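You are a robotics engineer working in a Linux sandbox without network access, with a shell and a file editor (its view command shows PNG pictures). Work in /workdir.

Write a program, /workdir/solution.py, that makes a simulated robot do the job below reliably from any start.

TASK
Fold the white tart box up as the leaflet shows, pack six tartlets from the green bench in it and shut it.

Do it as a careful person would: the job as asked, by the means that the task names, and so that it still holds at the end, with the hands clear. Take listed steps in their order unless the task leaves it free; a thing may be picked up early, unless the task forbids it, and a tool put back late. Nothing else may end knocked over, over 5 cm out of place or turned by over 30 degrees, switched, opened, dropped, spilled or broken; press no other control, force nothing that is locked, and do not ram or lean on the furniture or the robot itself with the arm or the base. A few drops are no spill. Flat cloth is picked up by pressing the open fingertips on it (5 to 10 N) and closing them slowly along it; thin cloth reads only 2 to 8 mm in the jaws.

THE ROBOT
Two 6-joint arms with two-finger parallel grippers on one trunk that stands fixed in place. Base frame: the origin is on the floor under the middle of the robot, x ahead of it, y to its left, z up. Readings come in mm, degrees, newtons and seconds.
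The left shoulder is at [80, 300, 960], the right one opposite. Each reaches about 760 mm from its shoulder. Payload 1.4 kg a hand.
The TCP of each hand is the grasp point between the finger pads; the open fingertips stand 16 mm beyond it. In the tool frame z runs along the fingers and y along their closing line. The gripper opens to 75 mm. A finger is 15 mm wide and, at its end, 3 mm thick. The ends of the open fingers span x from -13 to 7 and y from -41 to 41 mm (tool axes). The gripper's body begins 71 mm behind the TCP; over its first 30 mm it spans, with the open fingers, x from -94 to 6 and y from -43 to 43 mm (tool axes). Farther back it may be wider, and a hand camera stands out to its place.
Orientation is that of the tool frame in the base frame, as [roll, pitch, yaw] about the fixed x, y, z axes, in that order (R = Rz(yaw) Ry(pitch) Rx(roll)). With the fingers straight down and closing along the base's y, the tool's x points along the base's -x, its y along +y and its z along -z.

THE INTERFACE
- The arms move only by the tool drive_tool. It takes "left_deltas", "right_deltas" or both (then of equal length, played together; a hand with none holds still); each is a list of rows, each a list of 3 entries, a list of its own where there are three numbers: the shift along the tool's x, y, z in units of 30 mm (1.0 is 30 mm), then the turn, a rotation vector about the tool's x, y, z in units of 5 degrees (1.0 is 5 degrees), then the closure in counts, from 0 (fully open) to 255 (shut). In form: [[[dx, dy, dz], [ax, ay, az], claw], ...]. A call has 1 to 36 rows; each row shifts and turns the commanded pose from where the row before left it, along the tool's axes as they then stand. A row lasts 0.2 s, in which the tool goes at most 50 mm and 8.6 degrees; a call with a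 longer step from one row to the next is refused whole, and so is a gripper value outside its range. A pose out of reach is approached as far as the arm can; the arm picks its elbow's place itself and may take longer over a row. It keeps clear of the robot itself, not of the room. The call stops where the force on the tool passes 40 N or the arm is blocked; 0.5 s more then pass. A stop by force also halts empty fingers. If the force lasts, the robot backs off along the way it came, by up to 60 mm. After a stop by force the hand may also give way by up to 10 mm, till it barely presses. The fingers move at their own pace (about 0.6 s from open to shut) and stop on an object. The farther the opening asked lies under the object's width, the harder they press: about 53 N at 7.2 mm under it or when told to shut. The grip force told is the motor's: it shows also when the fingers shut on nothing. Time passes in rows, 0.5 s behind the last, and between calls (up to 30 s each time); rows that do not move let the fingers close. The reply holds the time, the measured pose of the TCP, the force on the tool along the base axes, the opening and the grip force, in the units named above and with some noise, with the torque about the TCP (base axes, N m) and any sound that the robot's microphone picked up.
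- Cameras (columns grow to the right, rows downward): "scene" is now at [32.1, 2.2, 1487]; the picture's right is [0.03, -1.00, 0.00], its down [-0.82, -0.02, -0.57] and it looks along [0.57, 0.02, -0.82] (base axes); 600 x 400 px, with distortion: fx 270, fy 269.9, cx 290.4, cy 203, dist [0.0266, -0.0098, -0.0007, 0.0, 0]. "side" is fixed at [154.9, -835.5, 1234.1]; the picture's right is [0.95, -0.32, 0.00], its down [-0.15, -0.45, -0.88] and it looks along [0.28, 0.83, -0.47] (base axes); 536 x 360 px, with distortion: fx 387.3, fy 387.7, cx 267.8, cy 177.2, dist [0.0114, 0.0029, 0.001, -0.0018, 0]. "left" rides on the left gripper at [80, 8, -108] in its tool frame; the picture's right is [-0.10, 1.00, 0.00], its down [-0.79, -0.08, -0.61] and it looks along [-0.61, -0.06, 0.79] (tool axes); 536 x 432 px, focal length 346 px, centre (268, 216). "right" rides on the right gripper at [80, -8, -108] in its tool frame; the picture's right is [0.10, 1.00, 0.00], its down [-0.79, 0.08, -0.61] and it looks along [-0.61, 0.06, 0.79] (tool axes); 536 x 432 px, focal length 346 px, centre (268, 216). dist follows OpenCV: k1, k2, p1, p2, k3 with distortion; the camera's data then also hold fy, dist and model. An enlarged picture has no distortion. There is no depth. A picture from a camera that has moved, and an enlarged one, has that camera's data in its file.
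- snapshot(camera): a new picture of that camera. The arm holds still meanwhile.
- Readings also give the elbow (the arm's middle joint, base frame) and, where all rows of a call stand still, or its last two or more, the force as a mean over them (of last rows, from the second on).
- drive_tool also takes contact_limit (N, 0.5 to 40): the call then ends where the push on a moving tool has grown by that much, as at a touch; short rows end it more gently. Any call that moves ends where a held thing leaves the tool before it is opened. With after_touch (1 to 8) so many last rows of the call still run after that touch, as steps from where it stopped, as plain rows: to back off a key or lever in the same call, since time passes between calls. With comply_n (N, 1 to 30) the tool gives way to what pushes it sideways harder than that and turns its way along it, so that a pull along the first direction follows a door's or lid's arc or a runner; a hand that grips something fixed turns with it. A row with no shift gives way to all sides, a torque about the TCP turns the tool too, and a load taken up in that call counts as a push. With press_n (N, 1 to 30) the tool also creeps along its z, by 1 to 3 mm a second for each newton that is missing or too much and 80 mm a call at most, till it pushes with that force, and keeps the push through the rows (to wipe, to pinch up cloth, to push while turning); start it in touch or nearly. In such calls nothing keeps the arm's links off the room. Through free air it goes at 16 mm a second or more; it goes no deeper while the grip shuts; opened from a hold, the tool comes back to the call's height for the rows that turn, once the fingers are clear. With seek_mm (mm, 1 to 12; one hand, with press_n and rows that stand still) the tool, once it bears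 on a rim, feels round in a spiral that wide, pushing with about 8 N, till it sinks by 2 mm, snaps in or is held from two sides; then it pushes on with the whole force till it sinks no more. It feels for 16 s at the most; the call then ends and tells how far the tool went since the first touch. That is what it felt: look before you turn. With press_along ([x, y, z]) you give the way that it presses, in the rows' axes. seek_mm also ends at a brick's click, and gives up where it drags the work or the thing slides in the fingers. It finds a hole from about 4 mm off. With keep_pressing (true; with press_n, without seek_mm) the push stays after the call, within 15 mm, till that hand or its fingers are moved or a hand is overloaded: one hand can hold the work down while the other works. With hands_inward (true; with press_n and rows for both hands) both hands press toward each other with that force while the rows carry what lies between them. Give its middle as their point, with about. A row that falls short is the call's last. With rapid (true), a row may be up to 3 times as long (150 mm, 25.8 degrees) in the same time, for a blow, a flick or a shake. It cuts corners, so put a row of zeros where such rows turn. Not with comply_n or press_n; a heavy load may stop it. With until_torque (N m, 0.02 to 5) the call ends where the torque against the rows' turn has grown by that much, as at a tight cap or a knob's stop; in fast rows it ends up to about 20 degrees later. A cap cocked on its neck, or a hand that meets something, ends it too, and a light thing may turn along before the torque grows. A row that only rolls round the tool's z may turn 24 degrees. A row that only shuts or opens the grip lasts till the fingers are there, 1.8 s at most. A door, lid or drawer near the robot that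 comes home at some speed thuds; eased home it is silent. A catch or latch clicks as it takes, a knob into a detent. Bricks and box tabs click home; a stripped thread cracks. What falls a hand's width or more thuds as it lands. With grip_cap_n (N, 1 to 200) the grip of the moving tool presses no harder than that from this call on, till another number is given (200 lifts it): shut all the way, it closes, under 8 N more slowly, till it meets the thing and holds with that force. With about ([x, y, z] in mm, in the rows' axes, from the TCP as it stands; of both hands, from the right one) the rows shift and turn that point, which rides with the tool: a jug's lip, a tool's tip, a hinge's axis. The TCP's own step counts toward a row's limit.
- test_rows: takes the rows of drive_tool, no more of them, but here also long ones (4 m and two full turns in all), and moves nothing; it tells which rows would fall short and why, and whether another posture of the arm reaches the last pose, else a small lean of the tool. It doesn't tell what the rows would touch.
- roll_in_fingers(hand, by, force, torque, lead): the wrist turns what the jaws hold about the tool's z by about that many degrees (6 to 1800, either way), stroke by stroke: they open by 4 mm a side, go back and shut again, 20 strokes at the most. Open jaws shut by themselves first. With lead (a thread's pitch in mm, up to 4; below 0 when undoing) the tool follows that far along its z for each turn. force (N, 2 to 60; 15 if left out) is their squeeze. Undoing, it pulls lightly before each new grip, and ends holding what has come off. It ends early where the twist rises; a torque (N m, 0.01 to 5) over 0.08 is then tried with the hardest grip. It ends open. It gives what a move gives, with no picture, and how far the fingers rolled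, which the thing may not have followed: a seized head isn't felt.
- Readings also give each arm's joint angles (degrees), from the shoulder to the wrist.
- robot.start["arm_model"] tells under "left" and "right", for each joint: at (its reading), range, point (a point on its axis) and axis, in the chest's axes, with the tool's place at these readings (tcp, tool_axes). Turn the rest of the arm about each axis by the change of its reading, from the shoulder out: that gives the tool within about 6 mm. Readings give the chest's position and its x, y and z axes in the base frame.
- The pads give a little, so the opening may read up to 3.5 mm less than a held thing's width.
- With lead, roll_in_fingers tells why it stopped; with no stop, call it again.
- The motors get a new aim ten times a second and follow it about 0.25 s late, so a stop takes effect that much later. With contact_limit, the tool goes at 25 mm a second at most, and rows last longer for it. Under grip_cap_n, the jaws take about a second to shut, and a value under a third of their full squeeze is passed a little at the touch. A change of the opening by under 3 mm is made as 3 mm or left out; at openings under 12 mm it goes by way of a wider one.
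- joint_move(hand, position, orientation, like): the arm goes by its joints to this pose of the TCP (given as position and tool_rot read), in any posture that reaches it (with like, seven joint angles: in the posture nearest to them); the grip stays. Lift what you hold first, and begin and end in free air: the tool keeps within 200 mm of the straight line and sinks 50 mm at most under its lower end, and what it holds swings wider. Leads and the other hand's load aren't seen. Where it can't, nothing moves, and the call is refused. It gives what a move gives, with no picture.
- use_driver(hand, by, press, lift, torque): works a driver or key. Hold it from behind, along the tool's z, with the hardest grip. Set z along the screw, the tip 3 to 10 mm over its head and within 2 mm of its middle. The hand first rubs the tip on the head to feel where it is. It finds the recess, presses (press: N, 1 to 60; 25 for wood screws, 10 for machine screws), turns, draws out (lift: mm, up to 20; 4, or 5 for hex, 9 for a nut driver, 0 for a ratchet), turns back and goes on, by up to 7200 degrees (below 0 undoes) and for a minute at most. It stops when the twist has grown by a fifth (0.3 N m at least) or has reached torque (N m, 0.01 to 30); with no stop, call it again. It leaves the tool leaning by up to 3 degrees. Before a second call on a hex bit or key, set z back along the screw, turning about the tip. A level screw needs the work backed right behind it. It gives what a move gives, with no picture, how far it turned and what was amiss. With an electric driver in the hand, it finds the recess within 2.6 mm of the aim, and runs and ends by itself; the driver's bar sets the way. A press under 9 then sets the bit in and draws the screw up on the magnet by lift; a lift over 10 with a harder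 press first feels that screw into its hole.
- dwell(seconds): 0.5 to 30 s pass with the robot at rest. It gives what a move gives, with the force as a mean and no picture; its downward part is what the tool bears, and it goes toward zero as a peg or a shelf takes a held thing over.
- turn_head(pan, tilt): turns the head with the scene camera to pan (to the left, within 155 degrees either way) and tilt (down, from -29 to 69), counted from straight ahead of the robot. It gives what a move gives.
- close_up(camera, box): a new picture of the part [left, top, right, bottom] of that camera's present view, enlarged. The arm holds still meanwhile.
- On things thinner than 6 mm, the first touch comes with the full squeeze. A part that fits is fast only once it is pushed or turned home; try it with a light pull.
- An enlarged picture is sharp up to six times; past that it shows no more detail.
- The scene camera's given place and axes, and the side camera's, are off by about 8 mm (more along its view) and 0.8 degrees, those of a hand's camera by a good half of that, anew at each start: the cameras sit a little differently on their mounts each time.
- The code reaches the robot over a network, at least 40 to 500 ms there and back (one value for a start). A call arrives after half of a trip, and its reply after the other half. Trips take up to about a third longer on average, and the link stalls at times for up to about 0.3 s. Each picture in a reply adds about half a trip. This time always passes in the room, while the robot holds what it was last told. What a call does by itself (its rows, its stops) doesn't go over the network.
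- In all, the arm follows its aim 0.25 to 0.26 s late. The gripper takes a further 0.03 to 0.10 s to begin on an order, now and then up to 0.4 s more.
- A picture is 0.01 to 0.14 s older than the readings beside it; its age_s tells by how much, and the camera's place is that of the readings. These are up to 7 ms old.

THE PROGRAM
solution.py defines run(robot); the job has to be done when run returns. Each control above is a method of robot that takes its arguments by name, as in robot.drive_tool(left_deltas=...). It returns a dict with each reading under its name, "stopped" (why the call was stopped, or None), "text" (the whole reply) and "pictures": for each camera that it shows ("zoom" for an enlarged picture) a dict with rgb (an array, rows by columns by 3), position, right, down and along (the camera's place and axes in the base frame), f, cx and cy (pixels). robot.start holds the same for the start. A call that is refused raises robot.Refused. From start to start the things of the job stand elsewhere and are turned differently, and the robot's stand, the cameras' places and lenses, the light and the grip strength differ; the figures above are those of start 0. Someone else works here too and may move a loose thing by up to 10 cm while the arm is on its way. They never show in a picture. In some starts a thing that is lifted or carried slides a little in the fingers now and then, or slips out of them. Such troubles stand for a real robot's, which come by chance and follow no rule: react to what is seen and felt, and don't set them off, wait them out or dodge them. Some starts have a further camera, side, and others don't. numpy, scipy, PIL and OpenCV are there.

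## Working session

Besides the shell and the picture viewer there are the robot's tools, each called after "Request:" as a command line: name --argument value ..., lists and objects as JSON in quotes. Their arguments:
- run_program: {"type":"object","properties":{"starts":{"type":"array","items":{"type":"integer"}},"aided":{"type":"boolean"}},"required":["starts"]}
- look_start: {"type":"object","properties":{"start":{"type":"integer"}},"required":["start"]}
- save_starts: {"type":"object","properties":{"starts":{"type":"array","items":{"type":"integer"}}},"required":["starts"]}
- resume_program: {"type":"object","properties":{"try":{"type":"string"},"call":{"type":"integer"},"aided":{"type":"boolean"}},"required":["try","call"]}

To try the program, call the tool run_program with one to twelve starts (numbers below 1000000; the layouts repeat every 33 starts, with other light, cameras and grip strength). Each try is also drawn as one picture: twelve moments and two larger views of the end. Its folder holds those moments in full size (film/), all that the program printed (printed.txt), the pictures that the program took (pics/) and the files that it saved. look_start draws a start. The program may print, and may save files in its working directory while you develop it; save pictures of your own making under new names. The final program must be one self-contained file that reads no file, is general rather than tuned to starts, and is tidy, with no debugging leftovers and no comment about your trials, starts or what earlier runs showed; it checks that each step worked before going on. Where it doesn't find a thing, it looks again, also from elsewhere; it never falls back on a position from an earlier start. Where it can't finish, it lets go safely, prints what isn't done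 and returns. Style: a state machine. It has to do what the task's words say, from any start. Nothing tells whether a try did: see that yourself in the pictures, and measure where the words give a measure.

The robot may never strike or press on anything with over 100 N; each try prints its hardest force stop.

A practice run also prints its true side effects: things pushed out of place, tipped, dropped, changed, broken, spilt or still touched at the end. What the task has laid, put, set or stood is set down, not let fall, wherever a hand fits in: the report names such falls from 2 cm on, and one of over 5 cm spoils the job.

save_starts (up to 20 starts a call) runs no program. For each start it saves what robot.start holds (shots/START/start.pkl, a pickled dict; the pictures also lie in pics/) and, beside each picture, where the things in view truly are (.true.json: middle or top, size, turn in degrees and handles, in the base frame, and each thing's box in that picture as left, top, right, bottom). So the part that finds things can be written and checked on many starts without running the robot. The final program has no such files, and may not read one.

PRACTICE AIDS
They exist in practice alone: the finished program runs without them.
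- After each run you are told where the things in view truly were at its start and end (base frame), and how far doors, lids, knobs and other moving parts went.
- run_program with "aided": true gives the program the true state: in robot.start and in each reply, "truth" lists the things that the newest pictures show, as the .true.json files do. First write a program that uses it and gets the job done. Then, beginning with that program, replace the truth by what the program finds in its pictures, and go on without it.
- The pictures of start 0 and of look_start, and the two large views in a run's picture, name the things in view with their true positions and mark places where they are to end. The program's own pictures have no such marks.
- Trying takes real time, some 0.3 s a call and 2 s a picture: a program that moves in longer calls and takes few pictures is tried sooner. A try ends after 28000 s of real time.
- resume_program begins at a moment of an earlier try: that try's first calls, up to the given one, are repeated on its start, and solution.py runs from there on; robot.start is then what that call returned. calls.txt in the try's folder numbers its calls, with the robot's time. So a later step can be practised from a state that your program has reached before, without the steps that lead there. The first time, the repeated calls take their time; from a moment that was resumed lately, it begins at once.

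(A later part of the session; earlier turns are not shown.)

```bash
cd /workdir; cat src/a_geom.py src/b_box.py src/d_rig.py
```

```text
import re
from collections import namedtuple
from contextlib import suppress
from copy import copy
from functools import partial
from itertools import islice

import cv2
import numpy as np
from scipy.ndimage import maximum_filter1d, median_filter, minimum_filter1d
from scipy.optimize import least_squares
from scipy.spatial import cKDTree
from scipy.spatial.distance import cdist
from scipy.spatial.transform import Rotation

# ------------------------------------------------------------------ poses (mm, degrees)

UP = np.array([0., 0., 1.])


def unit(v):
    v = np.asarray(v, float)
    return v / np.sqrt(v @ v)


def cross(a, b):
    return np.array([a[1] * b[2] - a[2] * b[1], a[2] * b[0] - a[0] * b[2], a[0] * b[1] - a[1] * b[0]])


def cos(deg):
    return np.cos(np.radians(deg))


def sin(deg):
    return np.sin(np.radians(deg))


def bearing(v):
    return np.degrees(np.arctan2(v[1], v[0]))


def heading(deg):
    return np.array([cos(deg), sin(deg), 0.])


def wrap(deg):
    return (deg + 180) % 360 - 180


def from_rotvec(v):
    return cv2.Rodrigues(np.radians(np.array(v, float)))[0]


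def rotvec(R):
    return np.degrees(Rotation.from_matrix(R).as_rotvec())


def turn(axis, deg):
    return from_rotvec(unit(axis) * deg)


def frame(z, x):
    z = unit(z)
    x = unit(np.asarray(x, float) - z * (z @ np.asarray(x, float)))
    return np.array([x, cross(z, x), z]).T


def pose(point, R):
    T = np.eye(4)
    T[:3, :3] = R
    T[:3, 3] = point
    return T


def shift(x=0., y=0., z=0.):
    return pose([x, y, z], np.eye(3))


def spin(axis, deg):
    return pose([0, 0, 0], turn(axis, deg))


def invert(T):
    return pose(-T[:3, :3].T @ T[:3, 3], T[:3, :3].T)


def apply(T, points):
    return np.asarray(points, float) @ T[:3, :3].T + T[:3, 3]


def apart(A, B):
    """Distance and angle between two poses."""
    return np.linalg.norm(B[:3, 3] - A[:3, 3]), np.degrees(np.arccos(np.clip((np.sum(A[:3, :3] * B[:3, :3]) - 1) / 2, -1, 1)))


def alike(A, B, tolerance):
    distance, angle = apart(A, B)
    return max(distance, 2.7 * angle) < tolerance


def blend(A, B, t):
    return pose(A[:3, 3] + t * (B[:3, 3] - A[:3, 3]), A[:3, :3] @ from_rotvec(t * rotvec(A[:3, :3].T @ B[:3, :3])))


# ------------------------------------------------------------------ the arms as their motors read them

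SIGN = {'left': 1, 'right': -1}
LOWER = np.array([-148., -88, 25, -88, 2, -118])
UPPER = np.array([173., 118, 175, 88, 178, 118])
WRIST = np.array([-44., 0., -166.3])
UPPER_ARM, FOREARM, FOREARM_KINK, WRIST_LINK = 264., 252.2, 13.75, 74.
TIP = 16.


def arm_base(hand):
    return np.array([60., 300. * SIGN[hand], 960.])


def wrist_axes(sign, out, pitch, yaw):
    along = sin(pitch) * out + cos(pitch) * UP
    normal = sin(pitch) * UP - cos(pitch) * out
    return along, normal, turn(sign * normal, yaw - 90) @ frame(along, -normal)


def linkage(hand, q):
    """The tool's pose, and a point on each joint's axis with that axis."""
    sign = SIGN[hand]
    out = heading(-sign * q[0])
    side = cross(UP, out)
    along, normal, R = wrist_axes(sign, out, q[1] + q[2] + q[3], q[4])
    R = R @ turn(UP, -sign * q[5])
    base = arm_base(hand)
    shoulder = base + 20 * out
    elbow = shoulder + UPPER_ARM * (sin(q[1]) * out + cos(q[1]) * UP)
    slope = q[1] + q[2] - FOREARM_KINK
    wrist = elbow + FOREARM * (sin(slope) * out + cos(slope) * UP)
    centre = wrist + WRIST_LINK * along
    return (pose(centre - R @ WRIST, R), np.array([base, shoulder, elbow, wrist, centre, centre]),
            np.array([-sign * UP, side, side, side, sign * normal, -sign * R[:, 2]]))


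def forward(hand, q):
    return linkage(hand, q)[0]


def inverse(hand, T):
    """Joint angles for a pose; out of reach, the elbow's angle comes out negative."""
    sign, R = SIGN[hand], T[:3, :3]
    centre = apply(T, WRIST) - arm_base(hand)
    azimuth = bearing(centre)
    out = heading(azimuth)
    pitch = bearing([R[2, 2], R[:, 2] @ out]) % 360
    yaw = 90 + sign * np.degrees(np.arcsin(np.clip(R[:, 2] @ cross(UP, out), -1, 1)))
    along, _, unrolled = wrist_axes(sign, out, pitch, yaw)
    roll = -sign * bearing(unrolled.T @ R[:, 0])
    span = centre - 20 * out - WRIST_LINK * along
    length, slope = np.linalg.norm(span), bearing([span[2], span @ out])
    if length > UPPER_ARM + FOREARM:
        return np.array([-sign * azimuth, slope, UPPER_ARM + FOREARM - length, 0, yaw, roll])
    bend = np.degrees(np.arccos(max((length ** 2 - UPPER_ARM ** 2 - FOREARM ** 2) / (2 * UPPER_ARM * FOREARM), -1)))
    lift = slope - bearing([UPPER_ARM + FOREARM * cos(bend), FOREARM * sin(bend)])
    return np.array([-sign * azimuth, lift, bend + FOREARM_KINK, pitch - lift - bend - FOREARM_KINK, yaw, roll])


def read_pose(reading, hand):
    return pose(reading[hand + '_position'], Rotation.from_euler('xyz', reading[hand + '_tool_rot'], degrees=True).as_matrix())


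# ------------------------------------------------------------------ the box

BENCH = 750.
CARD = 2.75


def mirrored(half):
    return half + [(-x, y) for x, y in half[::-1]]


def one_side(tag, s):
    def flip(points):
        return [(s * x, y) for x, y in points]
    return {
        tag + ' side': ('floor', (s * 103.5, 0), (s, 0), flip([(103.5, -76.2), (152.1, -76.2), (152.1, 76), (103.5, 76)])),
        tag + ' front ear': (tag + ' side', (s * 103.5, -76.2), (0, -1),
                             flip([(106.5, -76.2), (106.5, -134.7), (140.3, -134.7), (150.2, -114.6), (150.2, -76.2)])),
        tag + ' back ear': (tag + ' side', (s * 103.5, 76), (0, 1),
                            flip([(106.5, 76), (150.2, 76), (150.2, 111.8), (140.2, 131.9), (106.5, 131.9)])),
        tag + ' wing': ('lid', (s * 100, 200), (s, 0),
                        flip([(100, 134), (104.2, 135), (111.6, 137.5), (122.7, 149), (131.7, 162.8), (139.7, 178.7),
                              (139.7, 252.3), (100, 268)])),
    }


# The flat blank: x toward the robot, y toward the lid, the origin under the middle of the floor.
# name: (the panel it hangs on, a point of the crease, the way from the crease into the panel, outline)
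PANELS = {
    'floor': (None, (0, 0), (1, 0), mirrored([(103.5, -79), (103.5, 79)])),
    'front wall': ('floor', (0, -79), (0, -1), mirrored([(105, -128.6), (105, -79)])),
    'wall top': ('front wall', (0, -128.6), (0, -1), mirrored([(101, -134.6), (101, -128.6)])),
    'inner wall': ('wall top', (0, -134.6), (0, -1),
                   mirrored([(39.5, -180.7), (41.5, -183.7), (72, -183.7), (73.5, -180.7), (97.9, -180.7), (101, -134.6)])),
    'back wall': ('floor', (0, 79), (0, 1), mirrored([(103.5, 79), (103.5, 128.6)])),
    'lid': ('back wall', (0, 128.6), (0, 1), mirrored([(100, 128.6), (100, 275.9)])),
    'flap': ('lid', (0, 275.9), (0, 1), mirrored([(93.8, 275.9), (82.6, 315)])),
    **one_side('near', 1), **one_side('far', -1),
}
FRONT = ('front wall', 'inner wall')
LID = ('back wall', 'lid', 'flap')

# A crease's frame on the flat blank: x points into the panel, y along the crease, z off the inner face.
CREASES = {name: pose([*point, CARD / 2], frame(UP, [*way, 0])) for name, (_, point, way, _) in PANELS.items()}
OUTLINES = {name: np.array([(x, y, CARD / 2) for x, y in panel[3]]) for name, panel in PANELS.items()}
WIDTHS = {name: apply(invert(CREASES[name]), OUTLINES[name])[:, 0].max() for name in PANELS}


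def hanging_on(name):
    """A panel and all that moves with it."""
    return [name] + [other for child, panel in PANELS.items() if panel[0] == name for other in hanging_on(child)]


def scatter(name, spacing=14):
    """Points all over a panel of the flat blank."""
    outline = OUTLINES[name]
    rim = [np.linspace(a, b, int(np.linalg.norm(b - a) / spacing) + 1, endpoint=False)
           for a, b in zip(outline, np.roll(outline, -1, 0))]
    (x0, y0, _), (x1, y1, _) = outline.min(0), outline.max(0)
    inside = [(x, y, CARD / 2) for x in np.arange(x0, x1, spacing) for y in np.arange(y0, y1, spacing)
              if cv2.pointPolygonTest(outline[:, :2].astype(np.float32), (x, y), True) > spacing / 2]
    return np.vstack(rim + inside)


SCATTER = {name: scatter(name) for name in PANELS}


class Box:
    """Where the blank lies and how far each of its creases is folded."""

    def __init__(self, place, angles=None):
        self.place = place
        self.angles = {**dict.fromkeys(PANELS, 0.), **(angles or {})}
        self.motions = {'floor': place}

    def bent(self, angles):
        return Box(self.place, {**self.angles, **angles})

    def moved(self, place):
        return Box(place, self.angles)

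    def crease(self, name):
        return self.panel(PANELS[name][0]) @ CREASES[name]

    def panel(self, name):
        """The motion that takes a panel from the flat blank to where it is."""
        if name not in self.motions:
            self.motions[name] = self.crease(name) @ spin([0, -1, 0], self.angles[name]) @ invert(CREASES[name])
        return self.motions[name]

    def points(self, spared=()):
        return np.vstack([apply(self.panel(name), SCATTER[name]) for name in PANELS if name not in spared])


def lying(x, y, yaw):
    return pose([x, y, BENCH], turn(UP, yaw))


def levelled(place):
    return lying(*place[:2, 3], bearing(place[:, 0]))


def sprung(angle):
    """Where a crease comes to rest that was folded this far."""
    return max(0.6 * (angle - 14), 0)


# ------------------------------------------------------------------ moving the arms

OPEN = 75.
STIFFNESS = np.radians([80, 80, 80, 10, 10, 10])
FRICTION = {'left': [.35, .3, .45, 1.25, 1.15, .85], 'right': [.46, .3, .45, 1.35, .98, 1.02]}
LOAD_FRICTION = np.array([0, 3.4, 2.4, 0, 0, 0]) / 1000
SAG = np.array([0, -.09, -.3, .03, -.05, 0])
COMMAND_RANGE = (LOWER + [.4, .4, -5, .4, .4, .4], UPPER - .4)
# The robot's deck reaches this far (x, y, z); right of NEIGHBOURS (y, z) other things stand on the bench.
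DECK = np.array([162., 430., 895.])
NEIGHBOURS = (-610., 870.)
WRIST_BALLS = [(68, 76, 35), (76, 27, 37), (0, 0, 54)]
FOREARM_BALLS = [(70, -45, 32), (85, 0, 28), (120, -45, 40), (170, -50, 60)]
FINGER_BALLS = 10
CELL = 4.
PLAN_X, PLAN_Y = np.arange(120, 900, CELL), np.arange(-800, 560, CELL)
FENCE_LEAN = .5


class Setback(Exception):
    """A step did not go as planned."""


def hand_hull(width):
    """Corner points of the hand behind its fingertips; the last eight are the camera's."""
    finger = [(6, 26, -55), (6, 26, -71), (-97, 26, -71), (-97, 8, -58), (-56, 12, -40), (-56, 0, -40)]
    points = [(x, side * (width / 2 + y), z) for side in (1, -1) for x, y, z in finger]
    points += [(x, y, z) for x in (-94, 6) for y in (-43, 43) for z in (-71, -101)]
    points += [(-44 + 31 * cos(a), 31 * sin(a), z) for a in range(0, 360, 45) for z in (-135, -200)]
    points += [(80 + x, y, -108 + z) for x in (-18, 18) for y in (-24, 24) for z in (-18, 18)]
    return np.array(points, float)


def hand_balls(width):
    """Balls (x, y, z, radius) that cover the hand, those of the fingers first."""
    finger = [(-2, 2, 8, 9), (-6, 3, -10, 13), (-14, 3, -30, 19), (-30, 3, -48, 22), (-59, 0, -73, 33)]
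    body = [(-25, 0, -86, 38), (-67, 0, -88, 43), (-42, 0, -130, 31), (-42, 0, -169, 28), (35, 0, -122, 14), (85, 0, -114, 24)]
    return np.array([(x, side * (width / 2 + y), z, r) for side in (1, -1) for x, y, z, r in finger] + body, float)


def joint_room(q):
    return min((q - LOWER).min(), (UPPER - q).min())


def gap_between(a, b):
    return (cdist(a[:, :3], b[:, :3]) - a[:, 3, None] - b[:, 3]).min()


def best(candidates, score, what):
    """The candidate with the highest score; a score of None rules one out."""
    scored = [(value, i) for i, candidate in enumerate(candidates) if (value := score(candidate)) is not None]
    if not scored:
        raise Setback(f'no pose of the hand will do for {what}')
    return candidates[max(scored)[1]]


def fingertips(point, x, z=(0, 0, -1)):
    """The tool's pose with the middle of its fingertips at this point."""
    return pose(point, frame(z, x)) @ shift(z=-TIP)


def row(A, B, width):
    step = invert(A) @ B
    return [(step[:3, 3] / 30).tolist(), (rotvec(step[:3, :3]) / 5).tolist(), float(np.clip(255 * (1 - width / OPEN), 0, 255))]


class Arm:
    """One arm: where its tool truly is, and the commands that make up for its soft, rubbing joints."""

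    def __init__(self, hand, reading):
        self.hand = hand
        self.offsets = np.zeros(6)
        self.mount = np.eye(4)
        self.fence = np.full(len(PLAN_Y), PLAN_X[-1])
        self.way_down, self.adrift = None, True
        self.width = reading[hand + '_grip_width']
        self.read(reading)
        self.anchor(read_pose(reading, hand))

    def read(self, reading):
        self.joints = inverse(self.hand, read_pose(reading, self.hand))
        self.opening = reading[self.hand + '_grip_width']
        self.squeeze = reading[self.hand + '_gripper_force']

    def anchor(self, command):
        """Starts afresh from a commanded pose that is known."""
        self.command = command
        self.goal = self.joints.copy()
        self.way = np.clip((inverse(self.hand, command) - self.joints - SAG) / self.band(self.joints), -1, 1)
        self.push, self.trim = np.zeros(3), np.zeros((2, 6))

    def place(self, q):
        return self.mount @ forward(self.hand, q + self.offsets)

    def solve(self, T):
        return inverse(self.hand, invert(self.mount) @ T) - self.offsets

    @property
    def pose(self):
        return self.place(self.joints)

    @property
    def aim(self):
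        return self.place(self.goal)

    def band(self, q):
        """How far each joint trails its command."""
        T, points, axes = linkage(self.hand, q)
        lever = apply(T, [-30, 0, -110]) - points
        return FRICTION[self.hand] + LOAD_FRICTION * np.abs(lever[:, 1] * axes[:, 0] - lever[:, 0] * axes[:, 1])

    def lead(self, T, push):
        """The command under which the tool moves on to T and pushes with this force at its fingertips."""
        q = self.solve(T)
        self.way = np.clip(self.way + (q - self.goal) / .15, -1, 1)
        self.goal, self.push = q, push
        ahead = (self.band(q) + np.where(self.way > 0, *self.trim)) * self.way
        return forward(self.hand, np.clip(q + SAG + ahead + self.give(q) @ push, *COMMAND_RANGE))

    def give(self, q):
        """How far each joint gives per newton on the fingertips."""
        tool, points, axes = linkage(self.hand, q)
        return np.cross(axes, apply(tool, [0, 0, TIP]) - points) / 1000 / STIFFNESS[:, None]

    def lag(self):
        """The further push that would bring the tool to its aim."""
        return np.linalg.lstsq(self.give(self.goal), self.goal - self.joints, rcond=None)[0]

    def cover(self, q, width):
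        """Balls that cover the arm at these joint angles, as the motors reckon it."""
        T, (_, shoulder, elbow, wrist, centre, _), axes = linkage(self.hand, q)
        hand = hand_balls(width)
        hand[:, :3] = apply(T, hand[:, :3])
        links = [[*(wrist + a * unit(end - wrist) + b * cross(unit(end - wrist), axes[3])), radius]
                 for end, balls in ((centre, WRIST_BALLS), (elbow, FOREARM_BALLS)) for a, b, radius in balls]
        return np.vstack([hand, links, np.c_[np.linspace(elbow, shoulder, 4), np.full(4, 50.)]])

    def balls(self, T, width):
        """Balls that cover the arm where it truly is."""
        balls = self.cover(self.solve(T) + self.offsets, width)
        return np.c_[apply(self.mount, balls[:, :3]), balls[:, 3]]

    def sweep(self, path, width):
        path = [item if isinstance(item, tuple) else (item, width) for item in path]
        return np.vstack([self.cover(self.solve(T), opening) for T, opening in path])

    def room(self, T, width, rival=None, things=None):
        """A rough margin (degrees, or some mm) of a pose to the joints' limits, the robot, the room, the other arm and things."""
        q = self.solve(T)
        room = joint_room(q)
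        if room < 0:
            return room
        corners, (tool, (_, shoulder, elbow, *_), _) = hand_hull(width), linkage(self.hand, q)
        (x, y, z), read = apply(T, corners).T, apply(tool, corners)
        robot = min((np.abs(read) - DECK).max(1).min(), np.hypot(x, y).min() - 90,
                    cdist(read, [shoulder, (shoulder + elbow) / 2, elbow]).min() - 65)
        fence = np.interp(y, PLAN_Y, self.fence) + FENCE_LEAN * (z - BENCH) - x
        aside = np.maximum(y - NEIGHBOURS[0], z - NEIGHBOURS[1])
        room = min(room, robot / 2 + 3, (z.min() - BENCH - CARD) / 2 + 2, fence.min() / 4, aside.min() / 4)
        if rival is not None and room >= 0:
            room = min(room, gap_between(self.cover(q, width), rival) / 3)
        if things is not None and len(things) and room >= 0:
            room = min(room, gap_between(self.balls(T, width), things) / 3)
        return room

    def leeway(self, path, width, rival=None, things=None):
        """The least room along a path of poses, or of (pose, opening) pairs."""
        least = np.inf
        for item in path:
            least = min(least, self.room(*(item if isinstance(item, tuple) else (item, width)), rival, things))
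            if least < 0:
                break
        return least


class Rig:
    """The robot's two arms."""

    def __init__(self, robot):
        self.robot = robot
        self.reading = robot.start
        self.clicks = 0
        self.left, self.right = Arm('left', robot.start), Arm('right', robot.start)

    def partner(self, arm):
        return self.left if arm is self.right else self.right

    def other(self, arm):
        """Balls that cover the other arm."""
        other = self.partner(arm)
        return other.cover(other.goal, other.width)

    def take(self, reading):
        self.reading = reading
        self.clicks += sum(line.count('click') for line in reading['text'].splitlines() if line.startswith('heard'))
        self.left.read(reading)
        self.right.read(reading)

    def send(self, arm, commands, yielding=False, **options):
        """Drives through (commanded pose, opening) pairs. With yielding, card that leaves the fingers is no reason to stop."""
        while commands:
            steps = [(arm.command, 0)]
            for T, width in commands:
                start = steps[-1][0]
                distance, angle = apart(start, T)
                count = int(max(distance / 48, angle / 8.3)) + 1
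                steps += [(blend(start, T, (i + 1) / count), width) for i in range(count)]
            rows = [row(A, B, width) for (A, _), (B, width) in zip(steps, steps[1:37])]
            self.take(self.robot.drive_tool(**{arm.hand + '_deltas': rows}, **options))
            arm.command, commands, stopped = steps[len(rows)][0], steps[len(rows) + 1:], self.reading['stopped']
            if stopped and yielding and 'held thing left' in stopped:
                other = self.partner(arm)
                holding = [(other.command, other.width)]
                for each in arm, other:
                    each.command, each.adrift = read_pose(self.reading, each.hand), True
                self.send(other, holding, yielding=True)
                commands = steps[int(re.search(r'\d+', stopped)[0]):]
            elif stopped or 'out of reach' in self.reading['text']:
                for each in self.left, self.right:
                    each.anchor(read_pose(self.reading, each.hand))
                    each.adrift = True
                raise Setback(stopped or 'a row fell short')

    def passable(self, arm, points):
        """Whether the robot, by its own test, would go through these (pose, opening, push) points."""
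        twin = copy(arm)
        commands = [(twin.lead(T, push), width) for T, width, push in points]
        steps = [(arm.command, 0)] + commands[::-(len(commands) // 36 + 1)][::-1]
        rows = [row(A, B, width) for (A, _), (B, width) in zip(steps, steps[1:])]
        return 'fall short' not in self.robot.test_rows(**{arm.hand + '_deltas': rows})['text']

    def bearable(self, arm, points):
        """The share of their push that points can have before the command would lie in the robot itself."""
        return next((share for share in (1, .9, .8, .7, .6, .5)
                     if self.passable(arm, [(T, width, 1.1 * share * push) for T, width, push in points])), .4)

    def move(self, arm, path, width=None, push=None, step=25, twist=6, rest=1, **options):
        """Takes the tool along true poses; an item of the path may also be (pose, opening) or (pose, opening, push)."""
        if width is not None:
            arm.width = width
        last = (arm.aim, arm.width, arm.push)
        points = []
        for item in path if isinstance(path, list) else [path]:
            T, opening, force = (*item, None)[:3] if isinstance(item, tuple) else (item, None, None)
            opening = last[1] if opening is None else opening
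            force = np.array(force if force is not None else last[2] if push is None else push, float)
            distance, angle = apart(last[0], T)
            count = int(max(distance / step, angle / twist, np.linalg.norm(force - last[2]) / 3) - 1e-6) + 1
            points += [(blend(last[0], T, t), last[1] + t * (opening - last[1]), last[2] + t * (force - last[2]))
                       for t in np.arange(1, count + 1) / count]
            last = (T, opening, force)
        if min(joint_room(arm.solve(T)) for T, _, _ in points) < .5:
            raise Setback('a pose is out of reach')
        share = self.bearable(arm, points) if np.linalg.norm(last[2]) > 5 else 1
        log(*['  share', arm.hand, share] * (share < 1))
        commands = [(arm.lead(T, share * force), opening) for T, opening, force in points]
        arm.width = last[1]
        self.send(arm, commands + commands[-1:] * rest, **options)

    def track(self, arm, path, most, **options):
        """Follows a path under a load, item by item, pushing as hard as the lag shows to be needed, up to most."""
        for item in path:
            push = arm.push + .8 * arm.lag()
            self.move(arm, [item], push=push * min(1, most / max(np.linalg.norm(push), 1e-6)), **options)

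    def jump(self, arm, T):
        """Goes by the joints to a pose in free air, which also makes the commanded pose known again."""
        q = arm.solve(T)
        command = forward(arm.hand, q)
        self.take(self.robot.joint_move(
            hand=arm.hand, position=command[:3, 3].tolist(), like=np.insert(q, 2, 0).tolist(),
            orientation=Rotation.from_matrix(command[:3, :3]).as_euler('xyz', degrees=True).tolist()))
        arm.anchor(command)
        arm.adrift = False

    def settle(self, arm, tries=2):
        """Works off what is left of the joints' lag in free air, and trims their lead for the moves that follow."""
        for _ in range(tries):
            error, band = arm.goal - arm.joints, arm.band(arm.goal)
            self.note(arm, error, band)
            if np.abs(error / [1, 1, 1, 2, 2, 3]).max() < .12:
                return
            lacking = np.where(np.abs(arm.way) > .9, error * np.sign(arm.way), 0)
            arm.trim += np.where([arm.way > 0, arm.way < 0], lacking, np.minimum(lacking, 0))
            arm.trim = np.clip(arm.trim, -.8 * band, .8 * band)
            arm.way = np.where((lacking <= 0) & (np.abs(error) > .08), np.sign(error), arm.way)
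            T = arm.lead(arm.aim, arm.push)
            self.send(arm, [(blend(arm.command, T, .5), arm.width), (T, arm.width), (T, arm.width)])

    def route(self, arm, corners):
        """Poses on the way through these, going evenly by the joints."""
        poses = []
        for A, B in zip(corners, corners[1:]):
            distance, angle = apart(A, B)
            count = int(max(distance / 32, angle / 6.5)) + 1
            poses += [arm.place(q) for q in np.linspace(arm.solve(A), arm.solve(B), count + 1)[1:]]
        return poses

    def detours(self, arm, start, goal):
        """Corners of ways from start to goal: straight, over the top, then ever more roundabout."""
        for here, there in (0, 0), (40, 0), (0, 40), (40, 40), (90, 40), (40, 90), (90, 90), (150, 150):
            yield [shift(z=here) @ start] * (here > 0) + [shift(z=there) @ goal] * (there > 0) + [goal]
        dice = np.random.default_rng(0)
        for spread in np.linspace(.3, 1.5, 300):
            first, last = (shift(*dice.normal(0, 25 * spread, 2), dice.uniform(0, 90)) @ T @ shift(z=-dice.uniform(0, 50))
                           for T in (start, goal))
            middle = (arm.solve(start) + arm.solve(goal)) / 2 + dice.normal([0, -12, 0, 0, 0, 0], spread * np.array([20, 12, 15, 25, 25, 25]))
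            yield [first, arm.place(np.clip(middle, LOWER + 5, UPPER - 5)), last, goal]

    def clear_ways(self, arm, T, width, rival, things):
        """Ways to T that keep clear of things and of rival (balls), or near their ends at least as clear as these are."""
        ends = [(E, arm.room(E, width, rival), gap_between(arm.balls(E, width), things)) for E in (arm.aim, T)]

        def clear(P):
            slack = [(room + apart(P, E)[0] / 20 - 1, gap + apart(P, E)[0] / 8 - 4) for E, room, gap in ends]
            room, gap = np.min(slack + [(4, 10)], axis=0)
            return (joint_room(arm.solve(P)) > .6 and arm.room(P, width, rival) >= room
                    and gap_between(arm.balls(P, width), things) >= gap)

        for corners in self.detours(arm, arm.aim, T):
            if all(map(clear, corners)) and all(map(clear, poses := self.route(arm, [arm.aim] + corners))):
                yield poses

    def travel(self, arm, T, width, things):
        """Goes through free air to T. Where the arms are too close for the usual margins, the robot's own test decides."""
        arm.trim[:] = 0
        for rival, shrunk in (self.other(arm), 0), (None, 4):
            for poses in islice(self.clear_ways(arm, T, max(width, arm.width), rival, things - [0, 0, 0, shrunk]), 12):
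                if self.passable(arm, [(P, width, np.zeros(3)) for P in poses]):
                    return self.move(arm, poses, width=width, push=(0, 0, 0), step=45, twist=8, rest=0, grip_cap_n=200)
                log('  impassable', arm.hand, shrunk)
        raise Setback('there is no clear way for the hand')
```

```bash
cd /workdir; cat src/f_hands.py src/h_pack.py
```

```text
# ------------------------------------------------------------------ taking hold of the card


def along_panel(angle, depth, along=0., lean=0., flip=1):
    """In a crease's frame: the fingers lie along a panel that stands at this angle, their tips at depth from the crease."""
    return spin([0, -1, 0], angle) @ pose([depth, along, 0], turn(UP, lean) @ frame([-1, 0, 0], [0, flip, 0])) @ shift(z=-TIP)


def astride(tilt, inner, width, along, lean, flip):
    """In a crease's frame: one fingertip stands on the card at x = inner, and the hand is tipped inward about it."""
    return shift(inner, along, CARD / 2) @ spin([0, -1, 0], tilt) @ shift(width / 2) @ along_panel(90, 0, 0, lean, flip)


def jaws_at_edge(crease, span, slope, skew, overlap, choice):
    """Pose and opening of jaws at this slope that reach over the edge of a panel which still lies askew between them."""
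    gap = overlap * np.tan(np.radians(skew))
    across = shift(z=gap / 2 - span * sin(skew))
    return crease @ spin([0, -1, 0], slope) @ across @ along_panel(0, span * cos(skew) - overlap, *choice), gap


def leading_tip(inward, height, tilt, width, along, lean, flip):
    """In a crease's frame: the inner fingertip is at this place, and the fingers point inward by tilt."""
    return shift(-inward, along, height) @ spin([0, -1, 0], 90 - tilt) @ shift(z=-width / 2) @ along_panel(0, 0, 0, lean, flip)


class Hands(Sight):
    """Pressing on the box, pinching it and carrying it."""

    def standing(self, *spared):
        """Balls on the tartlets and on the card that stands off the bench, but for these panels."""
        card = self.box.points(spared)
        card = card[card[:, 2] > BENCH + 12]
        return np.vstack([np.c_[card, np.zeros(len(card))], tartlet_balls(self.tartlets)])

    def approach(self, arm, far, near, width, confirm=True):
        """Brings a hand by way of far to near, just short of the box."""
        self.reach(arm, far, width)
        if confirm:
            self.confirm()
        self.move(arm, near)
        self.settle(arm)

    def withdraw(self, arm, step):
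        """Shifts the hand by as much of this step as the arm allows."""
        for part in 1, .8, .6, .4, .2:
            T = shift(*np.multiply(step, part)) @ arm.aim
            if joint_room(arm.solve(T)) > 1 and arm.room(T, arm.width) > min(arm.room(arm.aim, arm.width), 1) - .4:
                return self.move(arm, T, push=(0, 0, 0), rest=0)

    def let_go(self, arm, width, step):
        self.move(arm, arm.aim, width=width, push=(0, 0, 0), rest=3, grip_cap_n=200, yielding=True)
        arm.way_down = None
        self.withdraw(arm, step)

    def check_pinch(self, arm, what, thinnest=1, thickest=8):
        self.show(arm, 'pinch')
        if not thinnest < arm.opening < thickest:
            raise Setback(f'the jaws did not close on the {what}')

    def plan_press(self, arm, spots, rival):
        """A pose of the shut hand with its fingertips on one of these spots, as upright as may be."""
        things = self.standing()

        def place(choice):
            spot, tilt, swing, roll = choice
            way = heading(bearing(spot - arm_base(arm.hand)) + swing) * sin(tilt) - UP * cos(tilt)
            return fingertips(spot, heading(roll), way)

        def score(choice):
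            T = place(choice)
            room = min(arm.leeway([T, shift(z=45) @ T], 0, rival, things), (apply(T, hand_hull(0))[:, 2].min() - BENCH - 18) / 2)
            return min(room, 10) - .12 * choice[1] if room > 3 else None

        return place(best([(spot, tilt, swing, roll) for spot in spots for tilt in (0, 15, 25, 35, 45)
                           for swing in (range(-90, 91, 30) if tilt else (0,)) for roll in range(0, 360, 30)], score, 'holding the box'))

    def press(self, arm, T, force, confirm=True):
        """Sets the shut fingertips down at T and pushes down."""
        self.approach(arm, shift(z=40) @ T, shift(z=9) @ T, 0, confirm)
        T = shift(z=-3) @ T
        self.move(arm, [T, (T, None, -force * UP)], step=5, rest=0)
        self.show(arm, 'press')

    def release(self, arm):
        self.move(arm, arm.aim, push=(0, 0, 0), rest=0)
        self.withdraw(arm, 45 * UP)

    def plan_grip(self, arms, walls, places):
        """An arm, and a pose in which it pinches one of these walls and can hold the box at places: (place, rival's balls)."""
        things = self.standing(*(name for name in PANELS if name not in hanging_on('back wall')))

        def place(choice):
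            _, wall, *grip = choice
            return self.box.crease(wall) @ shift(-3 * (wall == 'front wall')) @ along_panel(self.box.angles[wall], 30, *grip)

        def score(choice):
            arm, T = choice[0], place(choice)
            room = arm.leeway([T, shift(z=50) @ T], 24, self.other(arm), things)
            for P, rival in places:
                room = min(room, arm.room(P @ invert(self.box.place) @ T, 3, rival)) if room > 3 else room
            return min(room, 12) - .03 * abs(choice[3]) - .01 * abs(choice[2]) if room > 3 else None

        choice = best([(arm, wall, along, lean, flip) for arm in arms for wall in walls for along in (-35, -18, 0, 18, 35)
                       for lean in (-50, -40, -30, -20, 20, 30, 40, 50) for flip in (1, -1)], score, 'holding the box')
        return choice[0], place(choice)

    def grip(self, arm, T):
        """Comes down on an upright wall and pinches it."""
        self.approach(arm, shift(z=50) @ T, shift(z=35) @ T, 24)
        self.move(arm, T, step=7)
        self.move(arm, T, width=0, rest=4)
        self.check_pinch(arm, 'wall', 1, 13)

    def carry(self, arm, target, lift=3):
        """Takes the box that the arm holds to target, just over the bench."""
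        start, grip = self.box.place, invert(self.box.place) @ arm.aim
        self.expect(self.box.moved(target))
        self.move(arm, [shift(z=lift) @ blend(start, target, t) @ grip for t in np.linspace(0, 1, 10)] + [target @ grip], step=15, twist=4)
        arm.way_down = levelled(target) @ grip

    def will_do(self, place, plan):
        """Whether the box has room at place, and plan finds poses for the hands there."""
        box, self.box = self.box, self.box.moved(place)
        try:
            x, y, _ = self.box.points().T
            return x.min() > DECK[0] + 6 and (np.interp(y, PLAN_Y, self.left.fence) - x).min() > 5 and plan() is not None
        except Setback:
            return False
        finally:
            self.box = box

    def ready(self, plan, places, walls, tolerance=22, lift=3):
        """Whether the box lies about at one of these places, so that plan works. If not, it is carried by one of these walls
        to a place that will do. Places where the step has gone wrong twice come last."""
        def awkward(place):
            return sum(alike(place, other, 9) for other in self.awkward) // 2

        here = self.box.place
        nearby = [here] * any(alike(here, place, tolerance) for place in places)
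        for place in sorted(nearby + [place for place in places if not alike(here, place, 9)], key=awkward):
            if not self.will_do(place, plan):
                continue
            if place is here:
                return True
            try:
                arm, T = self.plan_grip((self.left, self.right), walls, [(blend(here, place, t), None) for t in (.5, 1)])
            except Setback:
                continue
            log('bring', place[:2, 3], bearing(place[:, 0]))
            self.grip(arm, T)
            self.carry(arm, place, lift)
            self.let_go(arm, 24, 50 * UP)
            return False
        raise Setback('there is no place for the box where the hands can work on it')

# ------------------------------------------------------------------ the tartlets

SLOTS = np.array([(x, y, 0.) for x in (-57, 57, 0) for y in (-26, 31)])
TARTLET_GRIP = 1.7
BENCH_WIDTH, TRAY_WIDTH, HOLD_WIDTH, GRIP_WIDTH = 68., 55., 47., 41.5
TRAY_TILTS, BENCH_TILTS = (0, 8, 16, 24), (0, 8, 16, 24, 31, 38, 43, 46, 48.5, 50)


def round_tartlet(spot, ground, tilt, way):
    """The hand's pose round a tartlet: the fingers lean out by tilt along the heading way, and close level."""
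    z = heading(way) * sin(tilt) - UP * cos(tilt)
    height = 3 + TIP * cos(tilt) + 7 * sin(tilt)
    return pose([*spot, ground + 14] - z * (height - 14) / cos(tilt), frame(z, -heading(way)))


def holds_tartlet(arm):
    return arm.squeeze > .6 and arm.opening < 52


def hand_gap(arm, T, width, things):
    """The gap between things and an arm whose fingers are taken as the tapering plates that they are."""
    x, y, z = apply(invert(T), things[:, :3]).T
    out = np.abs(y) - width / 2
    heel, thickness = np.interp(z, [-56, -45, TIP], [-97, -64, -9]), np.interp(z, [-60, -15, TIP], [26, 7, 3])
    fingers = np.max([z - TIP, -71 - z, x - 7, .72 * (heel - x), -out, out - thickness], 0) - things[:, 3]
    return min(fingers.min(), gap_between(arm.balls(T, width)[FINGER_BALLS:], things))


class Packing(Folding):
    """Moving tartlets: out of the blank's way, and into the tray."""

    def on_floor(self, spot):
        return apply(invert(self.box.place), [*spot, BENCH])[:2]

    def in_tray(self, spot):
        return self.locked() and (np.abs(self.on_floor(spot)) < (100, 76)).all()

    def ground(self, spot):
        return BENCH + CARD * self.in_tray(spot)

    def opening_at(self, spot):
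        return TRAY_WIDTH if self.in_tray(spot) else BENCH_WIDTH

    def slots(self):
        return apply(self.box.place, SLOTS)[:, :2]

    def seated(self, spot):
        return cdist([spot], self.slots()).min() < 14

    def in_the_way(self, spot, margin=0):
        x, y = self.work_places()[0][:2, 3]
        return spot[0] < x + 230 + margin and spot[1] < y + 260 + margin

    def around(self, tartlets):
        """Balls on the box and on these tartlets."""
        rims = [apply(self.box.panel(name), RIM_POINT[RIM_PANEL == index]) for index, name in enumerate(NAMES)]
        card = np.vstack(rims + [self.box.points()])
        card = card[card[:, 2] > BENCH + 8]
        return np.vstack([np.c_[card, np.full(len(card), 2.)], tartlet_balls(tartlets) - [0, 0, 0, 2]])

    def others(self, spot):
        return [other for other in self.tartlets if other is not spot]

    def plan_hold(self, arm, spot, tilt, width, things):
        """The room that the hand has round a tartlet at spot, and its best heading there."""
        other, ground = self.other(arm), self.ground(spot)
        things = things[np.linalg.norm(things[:, :2] - spot, axis=1) < 260]

        def room(way):
            path = [shift(z=z) @ round_tartlet(spot, ground, tilt, way) for z in (0, 25, 65)]
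            least = min(arm.leeway(path, width, other), 8)
            return least if least < 0 or not len(things) else min(least, *(hand_gap(arm, T, width, things) * .7 for T in path))

        outward = bearing(spot - arm_base(arm.hand)[:2])
        return max((room(outward + swing) - abs(swing) / 400, outward + swing) for swing in range(-110, 111, 10))

    def plan_transfer(self, spot, targets, others):
        """The arm, tilt and headings with which a tartlet is best taken past others to one of the targets; None if there are none.
        After mishaps, reach to spare counts for more and the choice is varied."""
        things, plans, dice = self.around(others), [], np.random.default_rng(self.mishaps)
        for arm in self.left, self.right:
            for tilt in TRAY_TILTS if any(map(self.in_tray, [spot, *targets])) else BENCH_TILTS:
                room, way = self.plan_hold(arm, spot, tilt, self.opening_at(spot), things)
                T = round_tartlet(spot, self.ground(spot), tilt, way)
                outward = heading(bearing(spot - arm_base(arm.hand)[:2]))
                spare = np.mean([joint_room(arm.solve(shift(*more * outward) @ T)) > 1 for more in (5, 10, 15, 20)])
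                merit = (2 + self.mishaps) * spare - tilt / 30 + dice.normal(0, min(self.mishaps, 3) / 2)
                for rank, target in enumerate(targets if room > 1 else []):
                    room_there, way_there = self.plan_hold(arm, target, tilt, HOLD_WIDTH, things)
                    if room_there > (3.5 if self.in_tray(target) else 1):
                        plans.append((merit + min(room + 2, room_there, 7) - rank / 3, (arm, tilt, spot, way, target, way_there)))
        for _, plan in sorted(plans, key=lambda plan: -plan[0])[:12]:
            with suppress(Setback):
                self.carrying_path(*plan, things)
                return plan
        return None

    def free_spots(self, spot, gap):
        """Places on the bench that are this far from the box and well clear of the other tartlets."""
        grid = np.array([(x, y) for x in np.arange(self.edge + 42, 600, 18) for y in np.arange(-60, 420, 18.)])
        free = (cdist(grid, self.box.points()[:, :2]).min(1) > gap) & (cdist(grid, self.others(spot) + [(0, 0)]).min(1) > 78)
        return [place for place in grid[free] if self.on_bench(place, 36)]

    def carrying_path(self, arm, tilt, spot, way, target, way_there, things):
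        """Poses from spot to target, each between them as low as lets the hand and the tartlet pass well over the things."""
        start, goal = round_tartlet(spot, self.ground(spot), tilt, way), round_tartlet(target, self.ground(target) + 1, tilt, way_there)
        other, load = self.other(arm), tartlet_balls([spot], self.ground(spot))
        load[:, :3] = apply(invert(start), load[:, :3])
        line = [blend(start, goal, t) for t in np.linspace(0, 1, int(apart(start, goal)[0] / 14) + 2)]

        def gap(T):
            return min(hand_gap(arm, T, HOLD_WIDTH, things), gap_between(np.c_[apply(T, load[:, :3]), load[:, 3]], things))

        def lift(T):
            for least in 15, 10:
                for z in range(16, 135, 4):
                    if arm.room(shift(z=z) @ T, HOLD_WIDTH, other) > .8 and gap(shift(z=z) @ T) > least:
                        return z
            raise Setback('there is no clear way for the tartlet')

        path = [shift(z=z) @ T for z, T in zip(maximum_filter1d([lift(T) for T in line], 5), line)]
        if arm.leeway(path, HOLD_WIDTH, other) < .8 or min(map(gap, path)) < 8:
            raise Setback('there is no clear way for the tartlet')
        return [start] + path + [goal]

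    def sight_tartlet(self, arm, spot):
        """The foot of the tartlet that should be at spot, as the hand's own camera sees it."""
        (view, _), ground = self.hand_view(arm), self.ground(spot)
        seen = tartlets_in(view, spot[0] + np.arange(-70, 70.), spot[1] + np.arange(-70, 70.), ground)
        nearest = min(seen, key=lambda other: np.linalg.norm(other - spot), default=None)
        if nearest is None or np.linalg.norm(nearest - spot) > 18:
            raise Setback('the tartlet is not where it was')
        return tartlet_fit(view, np.r_[nearest, ground], 1)

    def sight_load(self, arm, foot):
        """The foot of the tartlet between the jaws, which should be at foot."""
        view, _ = self.hand_view(arm)
        for side in 1, -1:
            finger = [(x, side * (arm.opening / 2 + y), z) for x, y, z in ((7, -2, TIP + 2), (-13, -2, TIP + 2), (7, 8, TIP), (-60, -2, -45), (7, 30, -45))]
            cv2.fillConvexPoly(view.open, cv2.convexHull(view.project(apply(arm.pose, finger)).astype(np.int32)), 0)
        return tartlet_fit(view, foot, 2)

    def lower(self, arm, T):
        """Lets the hand down to T, with a stop just above it to work off the joints' lag. There their lead is taken away, or they would creep."""
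        self.move(arm, [shift(z=max(arm.aim[2, 3] - T[2, 3] - 4, 18)) @ T, shift(z=5) @ T], step=7)
        self.settle(arm, 3)
        self.move(arm, T, step=3)
        if arm.pose[2, 3] - T[2, 3] > 2:
            self.settle(arm, 1)
        arm.way[:] = 0
        self.move(arm, arm.aim, rest=0)

    def transfer(self, arm, tilt, spot, way, target, way_there):
        """Picks a tartlet up with a light grip, carries it low and sets it down."""
        log('transfer', arm.hand, tilt, spot, way, target, way_there)
        things, hover = self.around(self.others(spot)), round_tartlet(spot, self.ground(spot), tilt, way)
        self.reach(arm, shift(z=62 if self.in_tray(spot) else 42) @ hover, self.opening_at(spot))
        self.settle(arm)
        foot = self.sight_tartlet(arm, spot)
        log(' sight', foot - np.r_[spot, self.ground(spot)])
        start, *path, goal = self.carrying_path(arm, tilt, foot[:2], way, target, way_there, things)
        self.lower(arm, round_tartlet(foot[:2], foot[2], tilt, way))
        self.move(arm, arm.aim, width=GRIP_WIDTH, rest=11, grip_cap_n=TARTLET_GRIP, yielding=True)
        self.show(arm, 'picked')
        if not holds_tartlet(arm):
            raise Setback('the jaws did not close on the tartlet')
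        load = apply(invert(arm.pose), foot) * [1, 0, 1]
        arm.way_down = path[-1:] + [goal]
        self.move(arm, path, step=16, twist=5)
        self.settle(arm)
        if not holds_tartlet(arm):
            raise Setback('the tartlet slipped out')
        arm.way_down = path[::-1] + [start]
        self.confirm()
        slide = (self.sight_load(arm, apply(arm.pose, load)) - apply(arm.pose, load)) * [1, 1, 0]
        load += arm.pose[:3, :3].T @ slide * np.clip(np.linalg.norm(slide) / 10, .5, 1)
        log(' load', load, slide)
        arm.way_down = shift(*np.r_[target, self.ground(target) + 1] - apply(goal, load)) @ goal
        self.lower(arm, arm.way_down)
        self.show(arm, 'set')
        self.let_go(arm, TRAY_WIDTH, 62 * UP)
        self.show(arm, 'left')

    def vacancies(self, slots, others):
        """Where a tartlet can go: at each of these slots that is empty, or a little beside it if one of the others stands close."""
        others = others + [(0, 0)]
        empty = [slot for slot in slots if cdist([slot], others).min() > 38]
        steps = [self.box.place[:2, :2] @ (x, y) for x in range(-9, 10, 3) for y in range(-9, 10, 3)]
        places = [max((slot + step for step in steps),
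                      key=lambda place: min(cdist([place], others).min(), 56) - np.linalg.norm(place - slot) / 3) for slot in empty]
        return [place for place in places if cdist([place], others).min() > 50]

    def plan_room(self, margin=0):
        """A transfer of a tartlet from where the box is to be folded to a free part of the bench, or None."""
        for spot in sorted((spot for spot in self.tartlets if self.in_the_way(spot, margin)), key=lambda spot: -spot[1]):
            free = [place for place in self.free_spots(spot, 80) if not self.in_the_way(place, 35)]
            free.sort(key=lambda place: np.linalg.norm(place - spot) / 3 + abs(np.linalg.norm(place - arm_base('left')[:2]) - 400))
            if plan := self.plan_transfer(spot, free[:30:5], self.others(spot)):
                return plan
        return None

    def make_room(self):
        if not (plan := self.plan_room()):
            raise Setback('no hand can take the tartlets out of the way')
        self.transfer(*plan)

    def with_room(self, step):
        """Takes a step of the folding, unless a tartlet has come into its way and has to be moved first."""
        if plan := self.plan_room(-25):
            self.transfer(*plan)
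        else:
            step()

    def plan_packing(self):
        """Makes sure that a hand fits at each slot once the slots before it are filled."""
        for count, slot in enumerate(self.slots()):
            things = self.around(self.slots()[:count])
            if not any(self.plan_hold(arm, slot, tilt, HOLD_WIDTH, things)[0] > 4 for arm in (self.right, self.left) for tilt in TRAY_TILTS[::-1]):
                raise Setback('no pose of the hand will do for packing')

    def plan_relay(self, spot, targets, others):
        """A transfer to a place on the bench from where the tartlet can be taken on to one of the targets."""
        free = sorted(self.free_spots(spot, 62), key=lambda place: np.linalg.norm(place - arm_base('right')[:2] - (200, 0)))
        for place in free[:12:3]:
            if (plan := self.plan_transfer(spot, [place], others)) and self.plan_transfer(place, targets, others):
                return plan
        return None

    def pack_next(self):
        """Puts one more tartlet into the tray, at first into its corners; one that is too far off is first brought nearer."""
        loose = sorted((spot for spot in self.tartlets if not self.seated(spot)),
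                       key=lambda spot: (not self.in_tray(spot), np.linalg.norm(spot - arm_base('right')[:2])))
        for slots in self.slots()[:4], self.slots():
            for planner in self.plan_transfer, self.plan_relay:
                for spot in loose:
                    targets = self.vacancies(slots, self.others(spot))
                    if targets and (plan := planner(spot, targets, self.others(spot))):
                        return self.transfer(*plan)
        raise Setback('no hand can bring another tartlet to the box')
```

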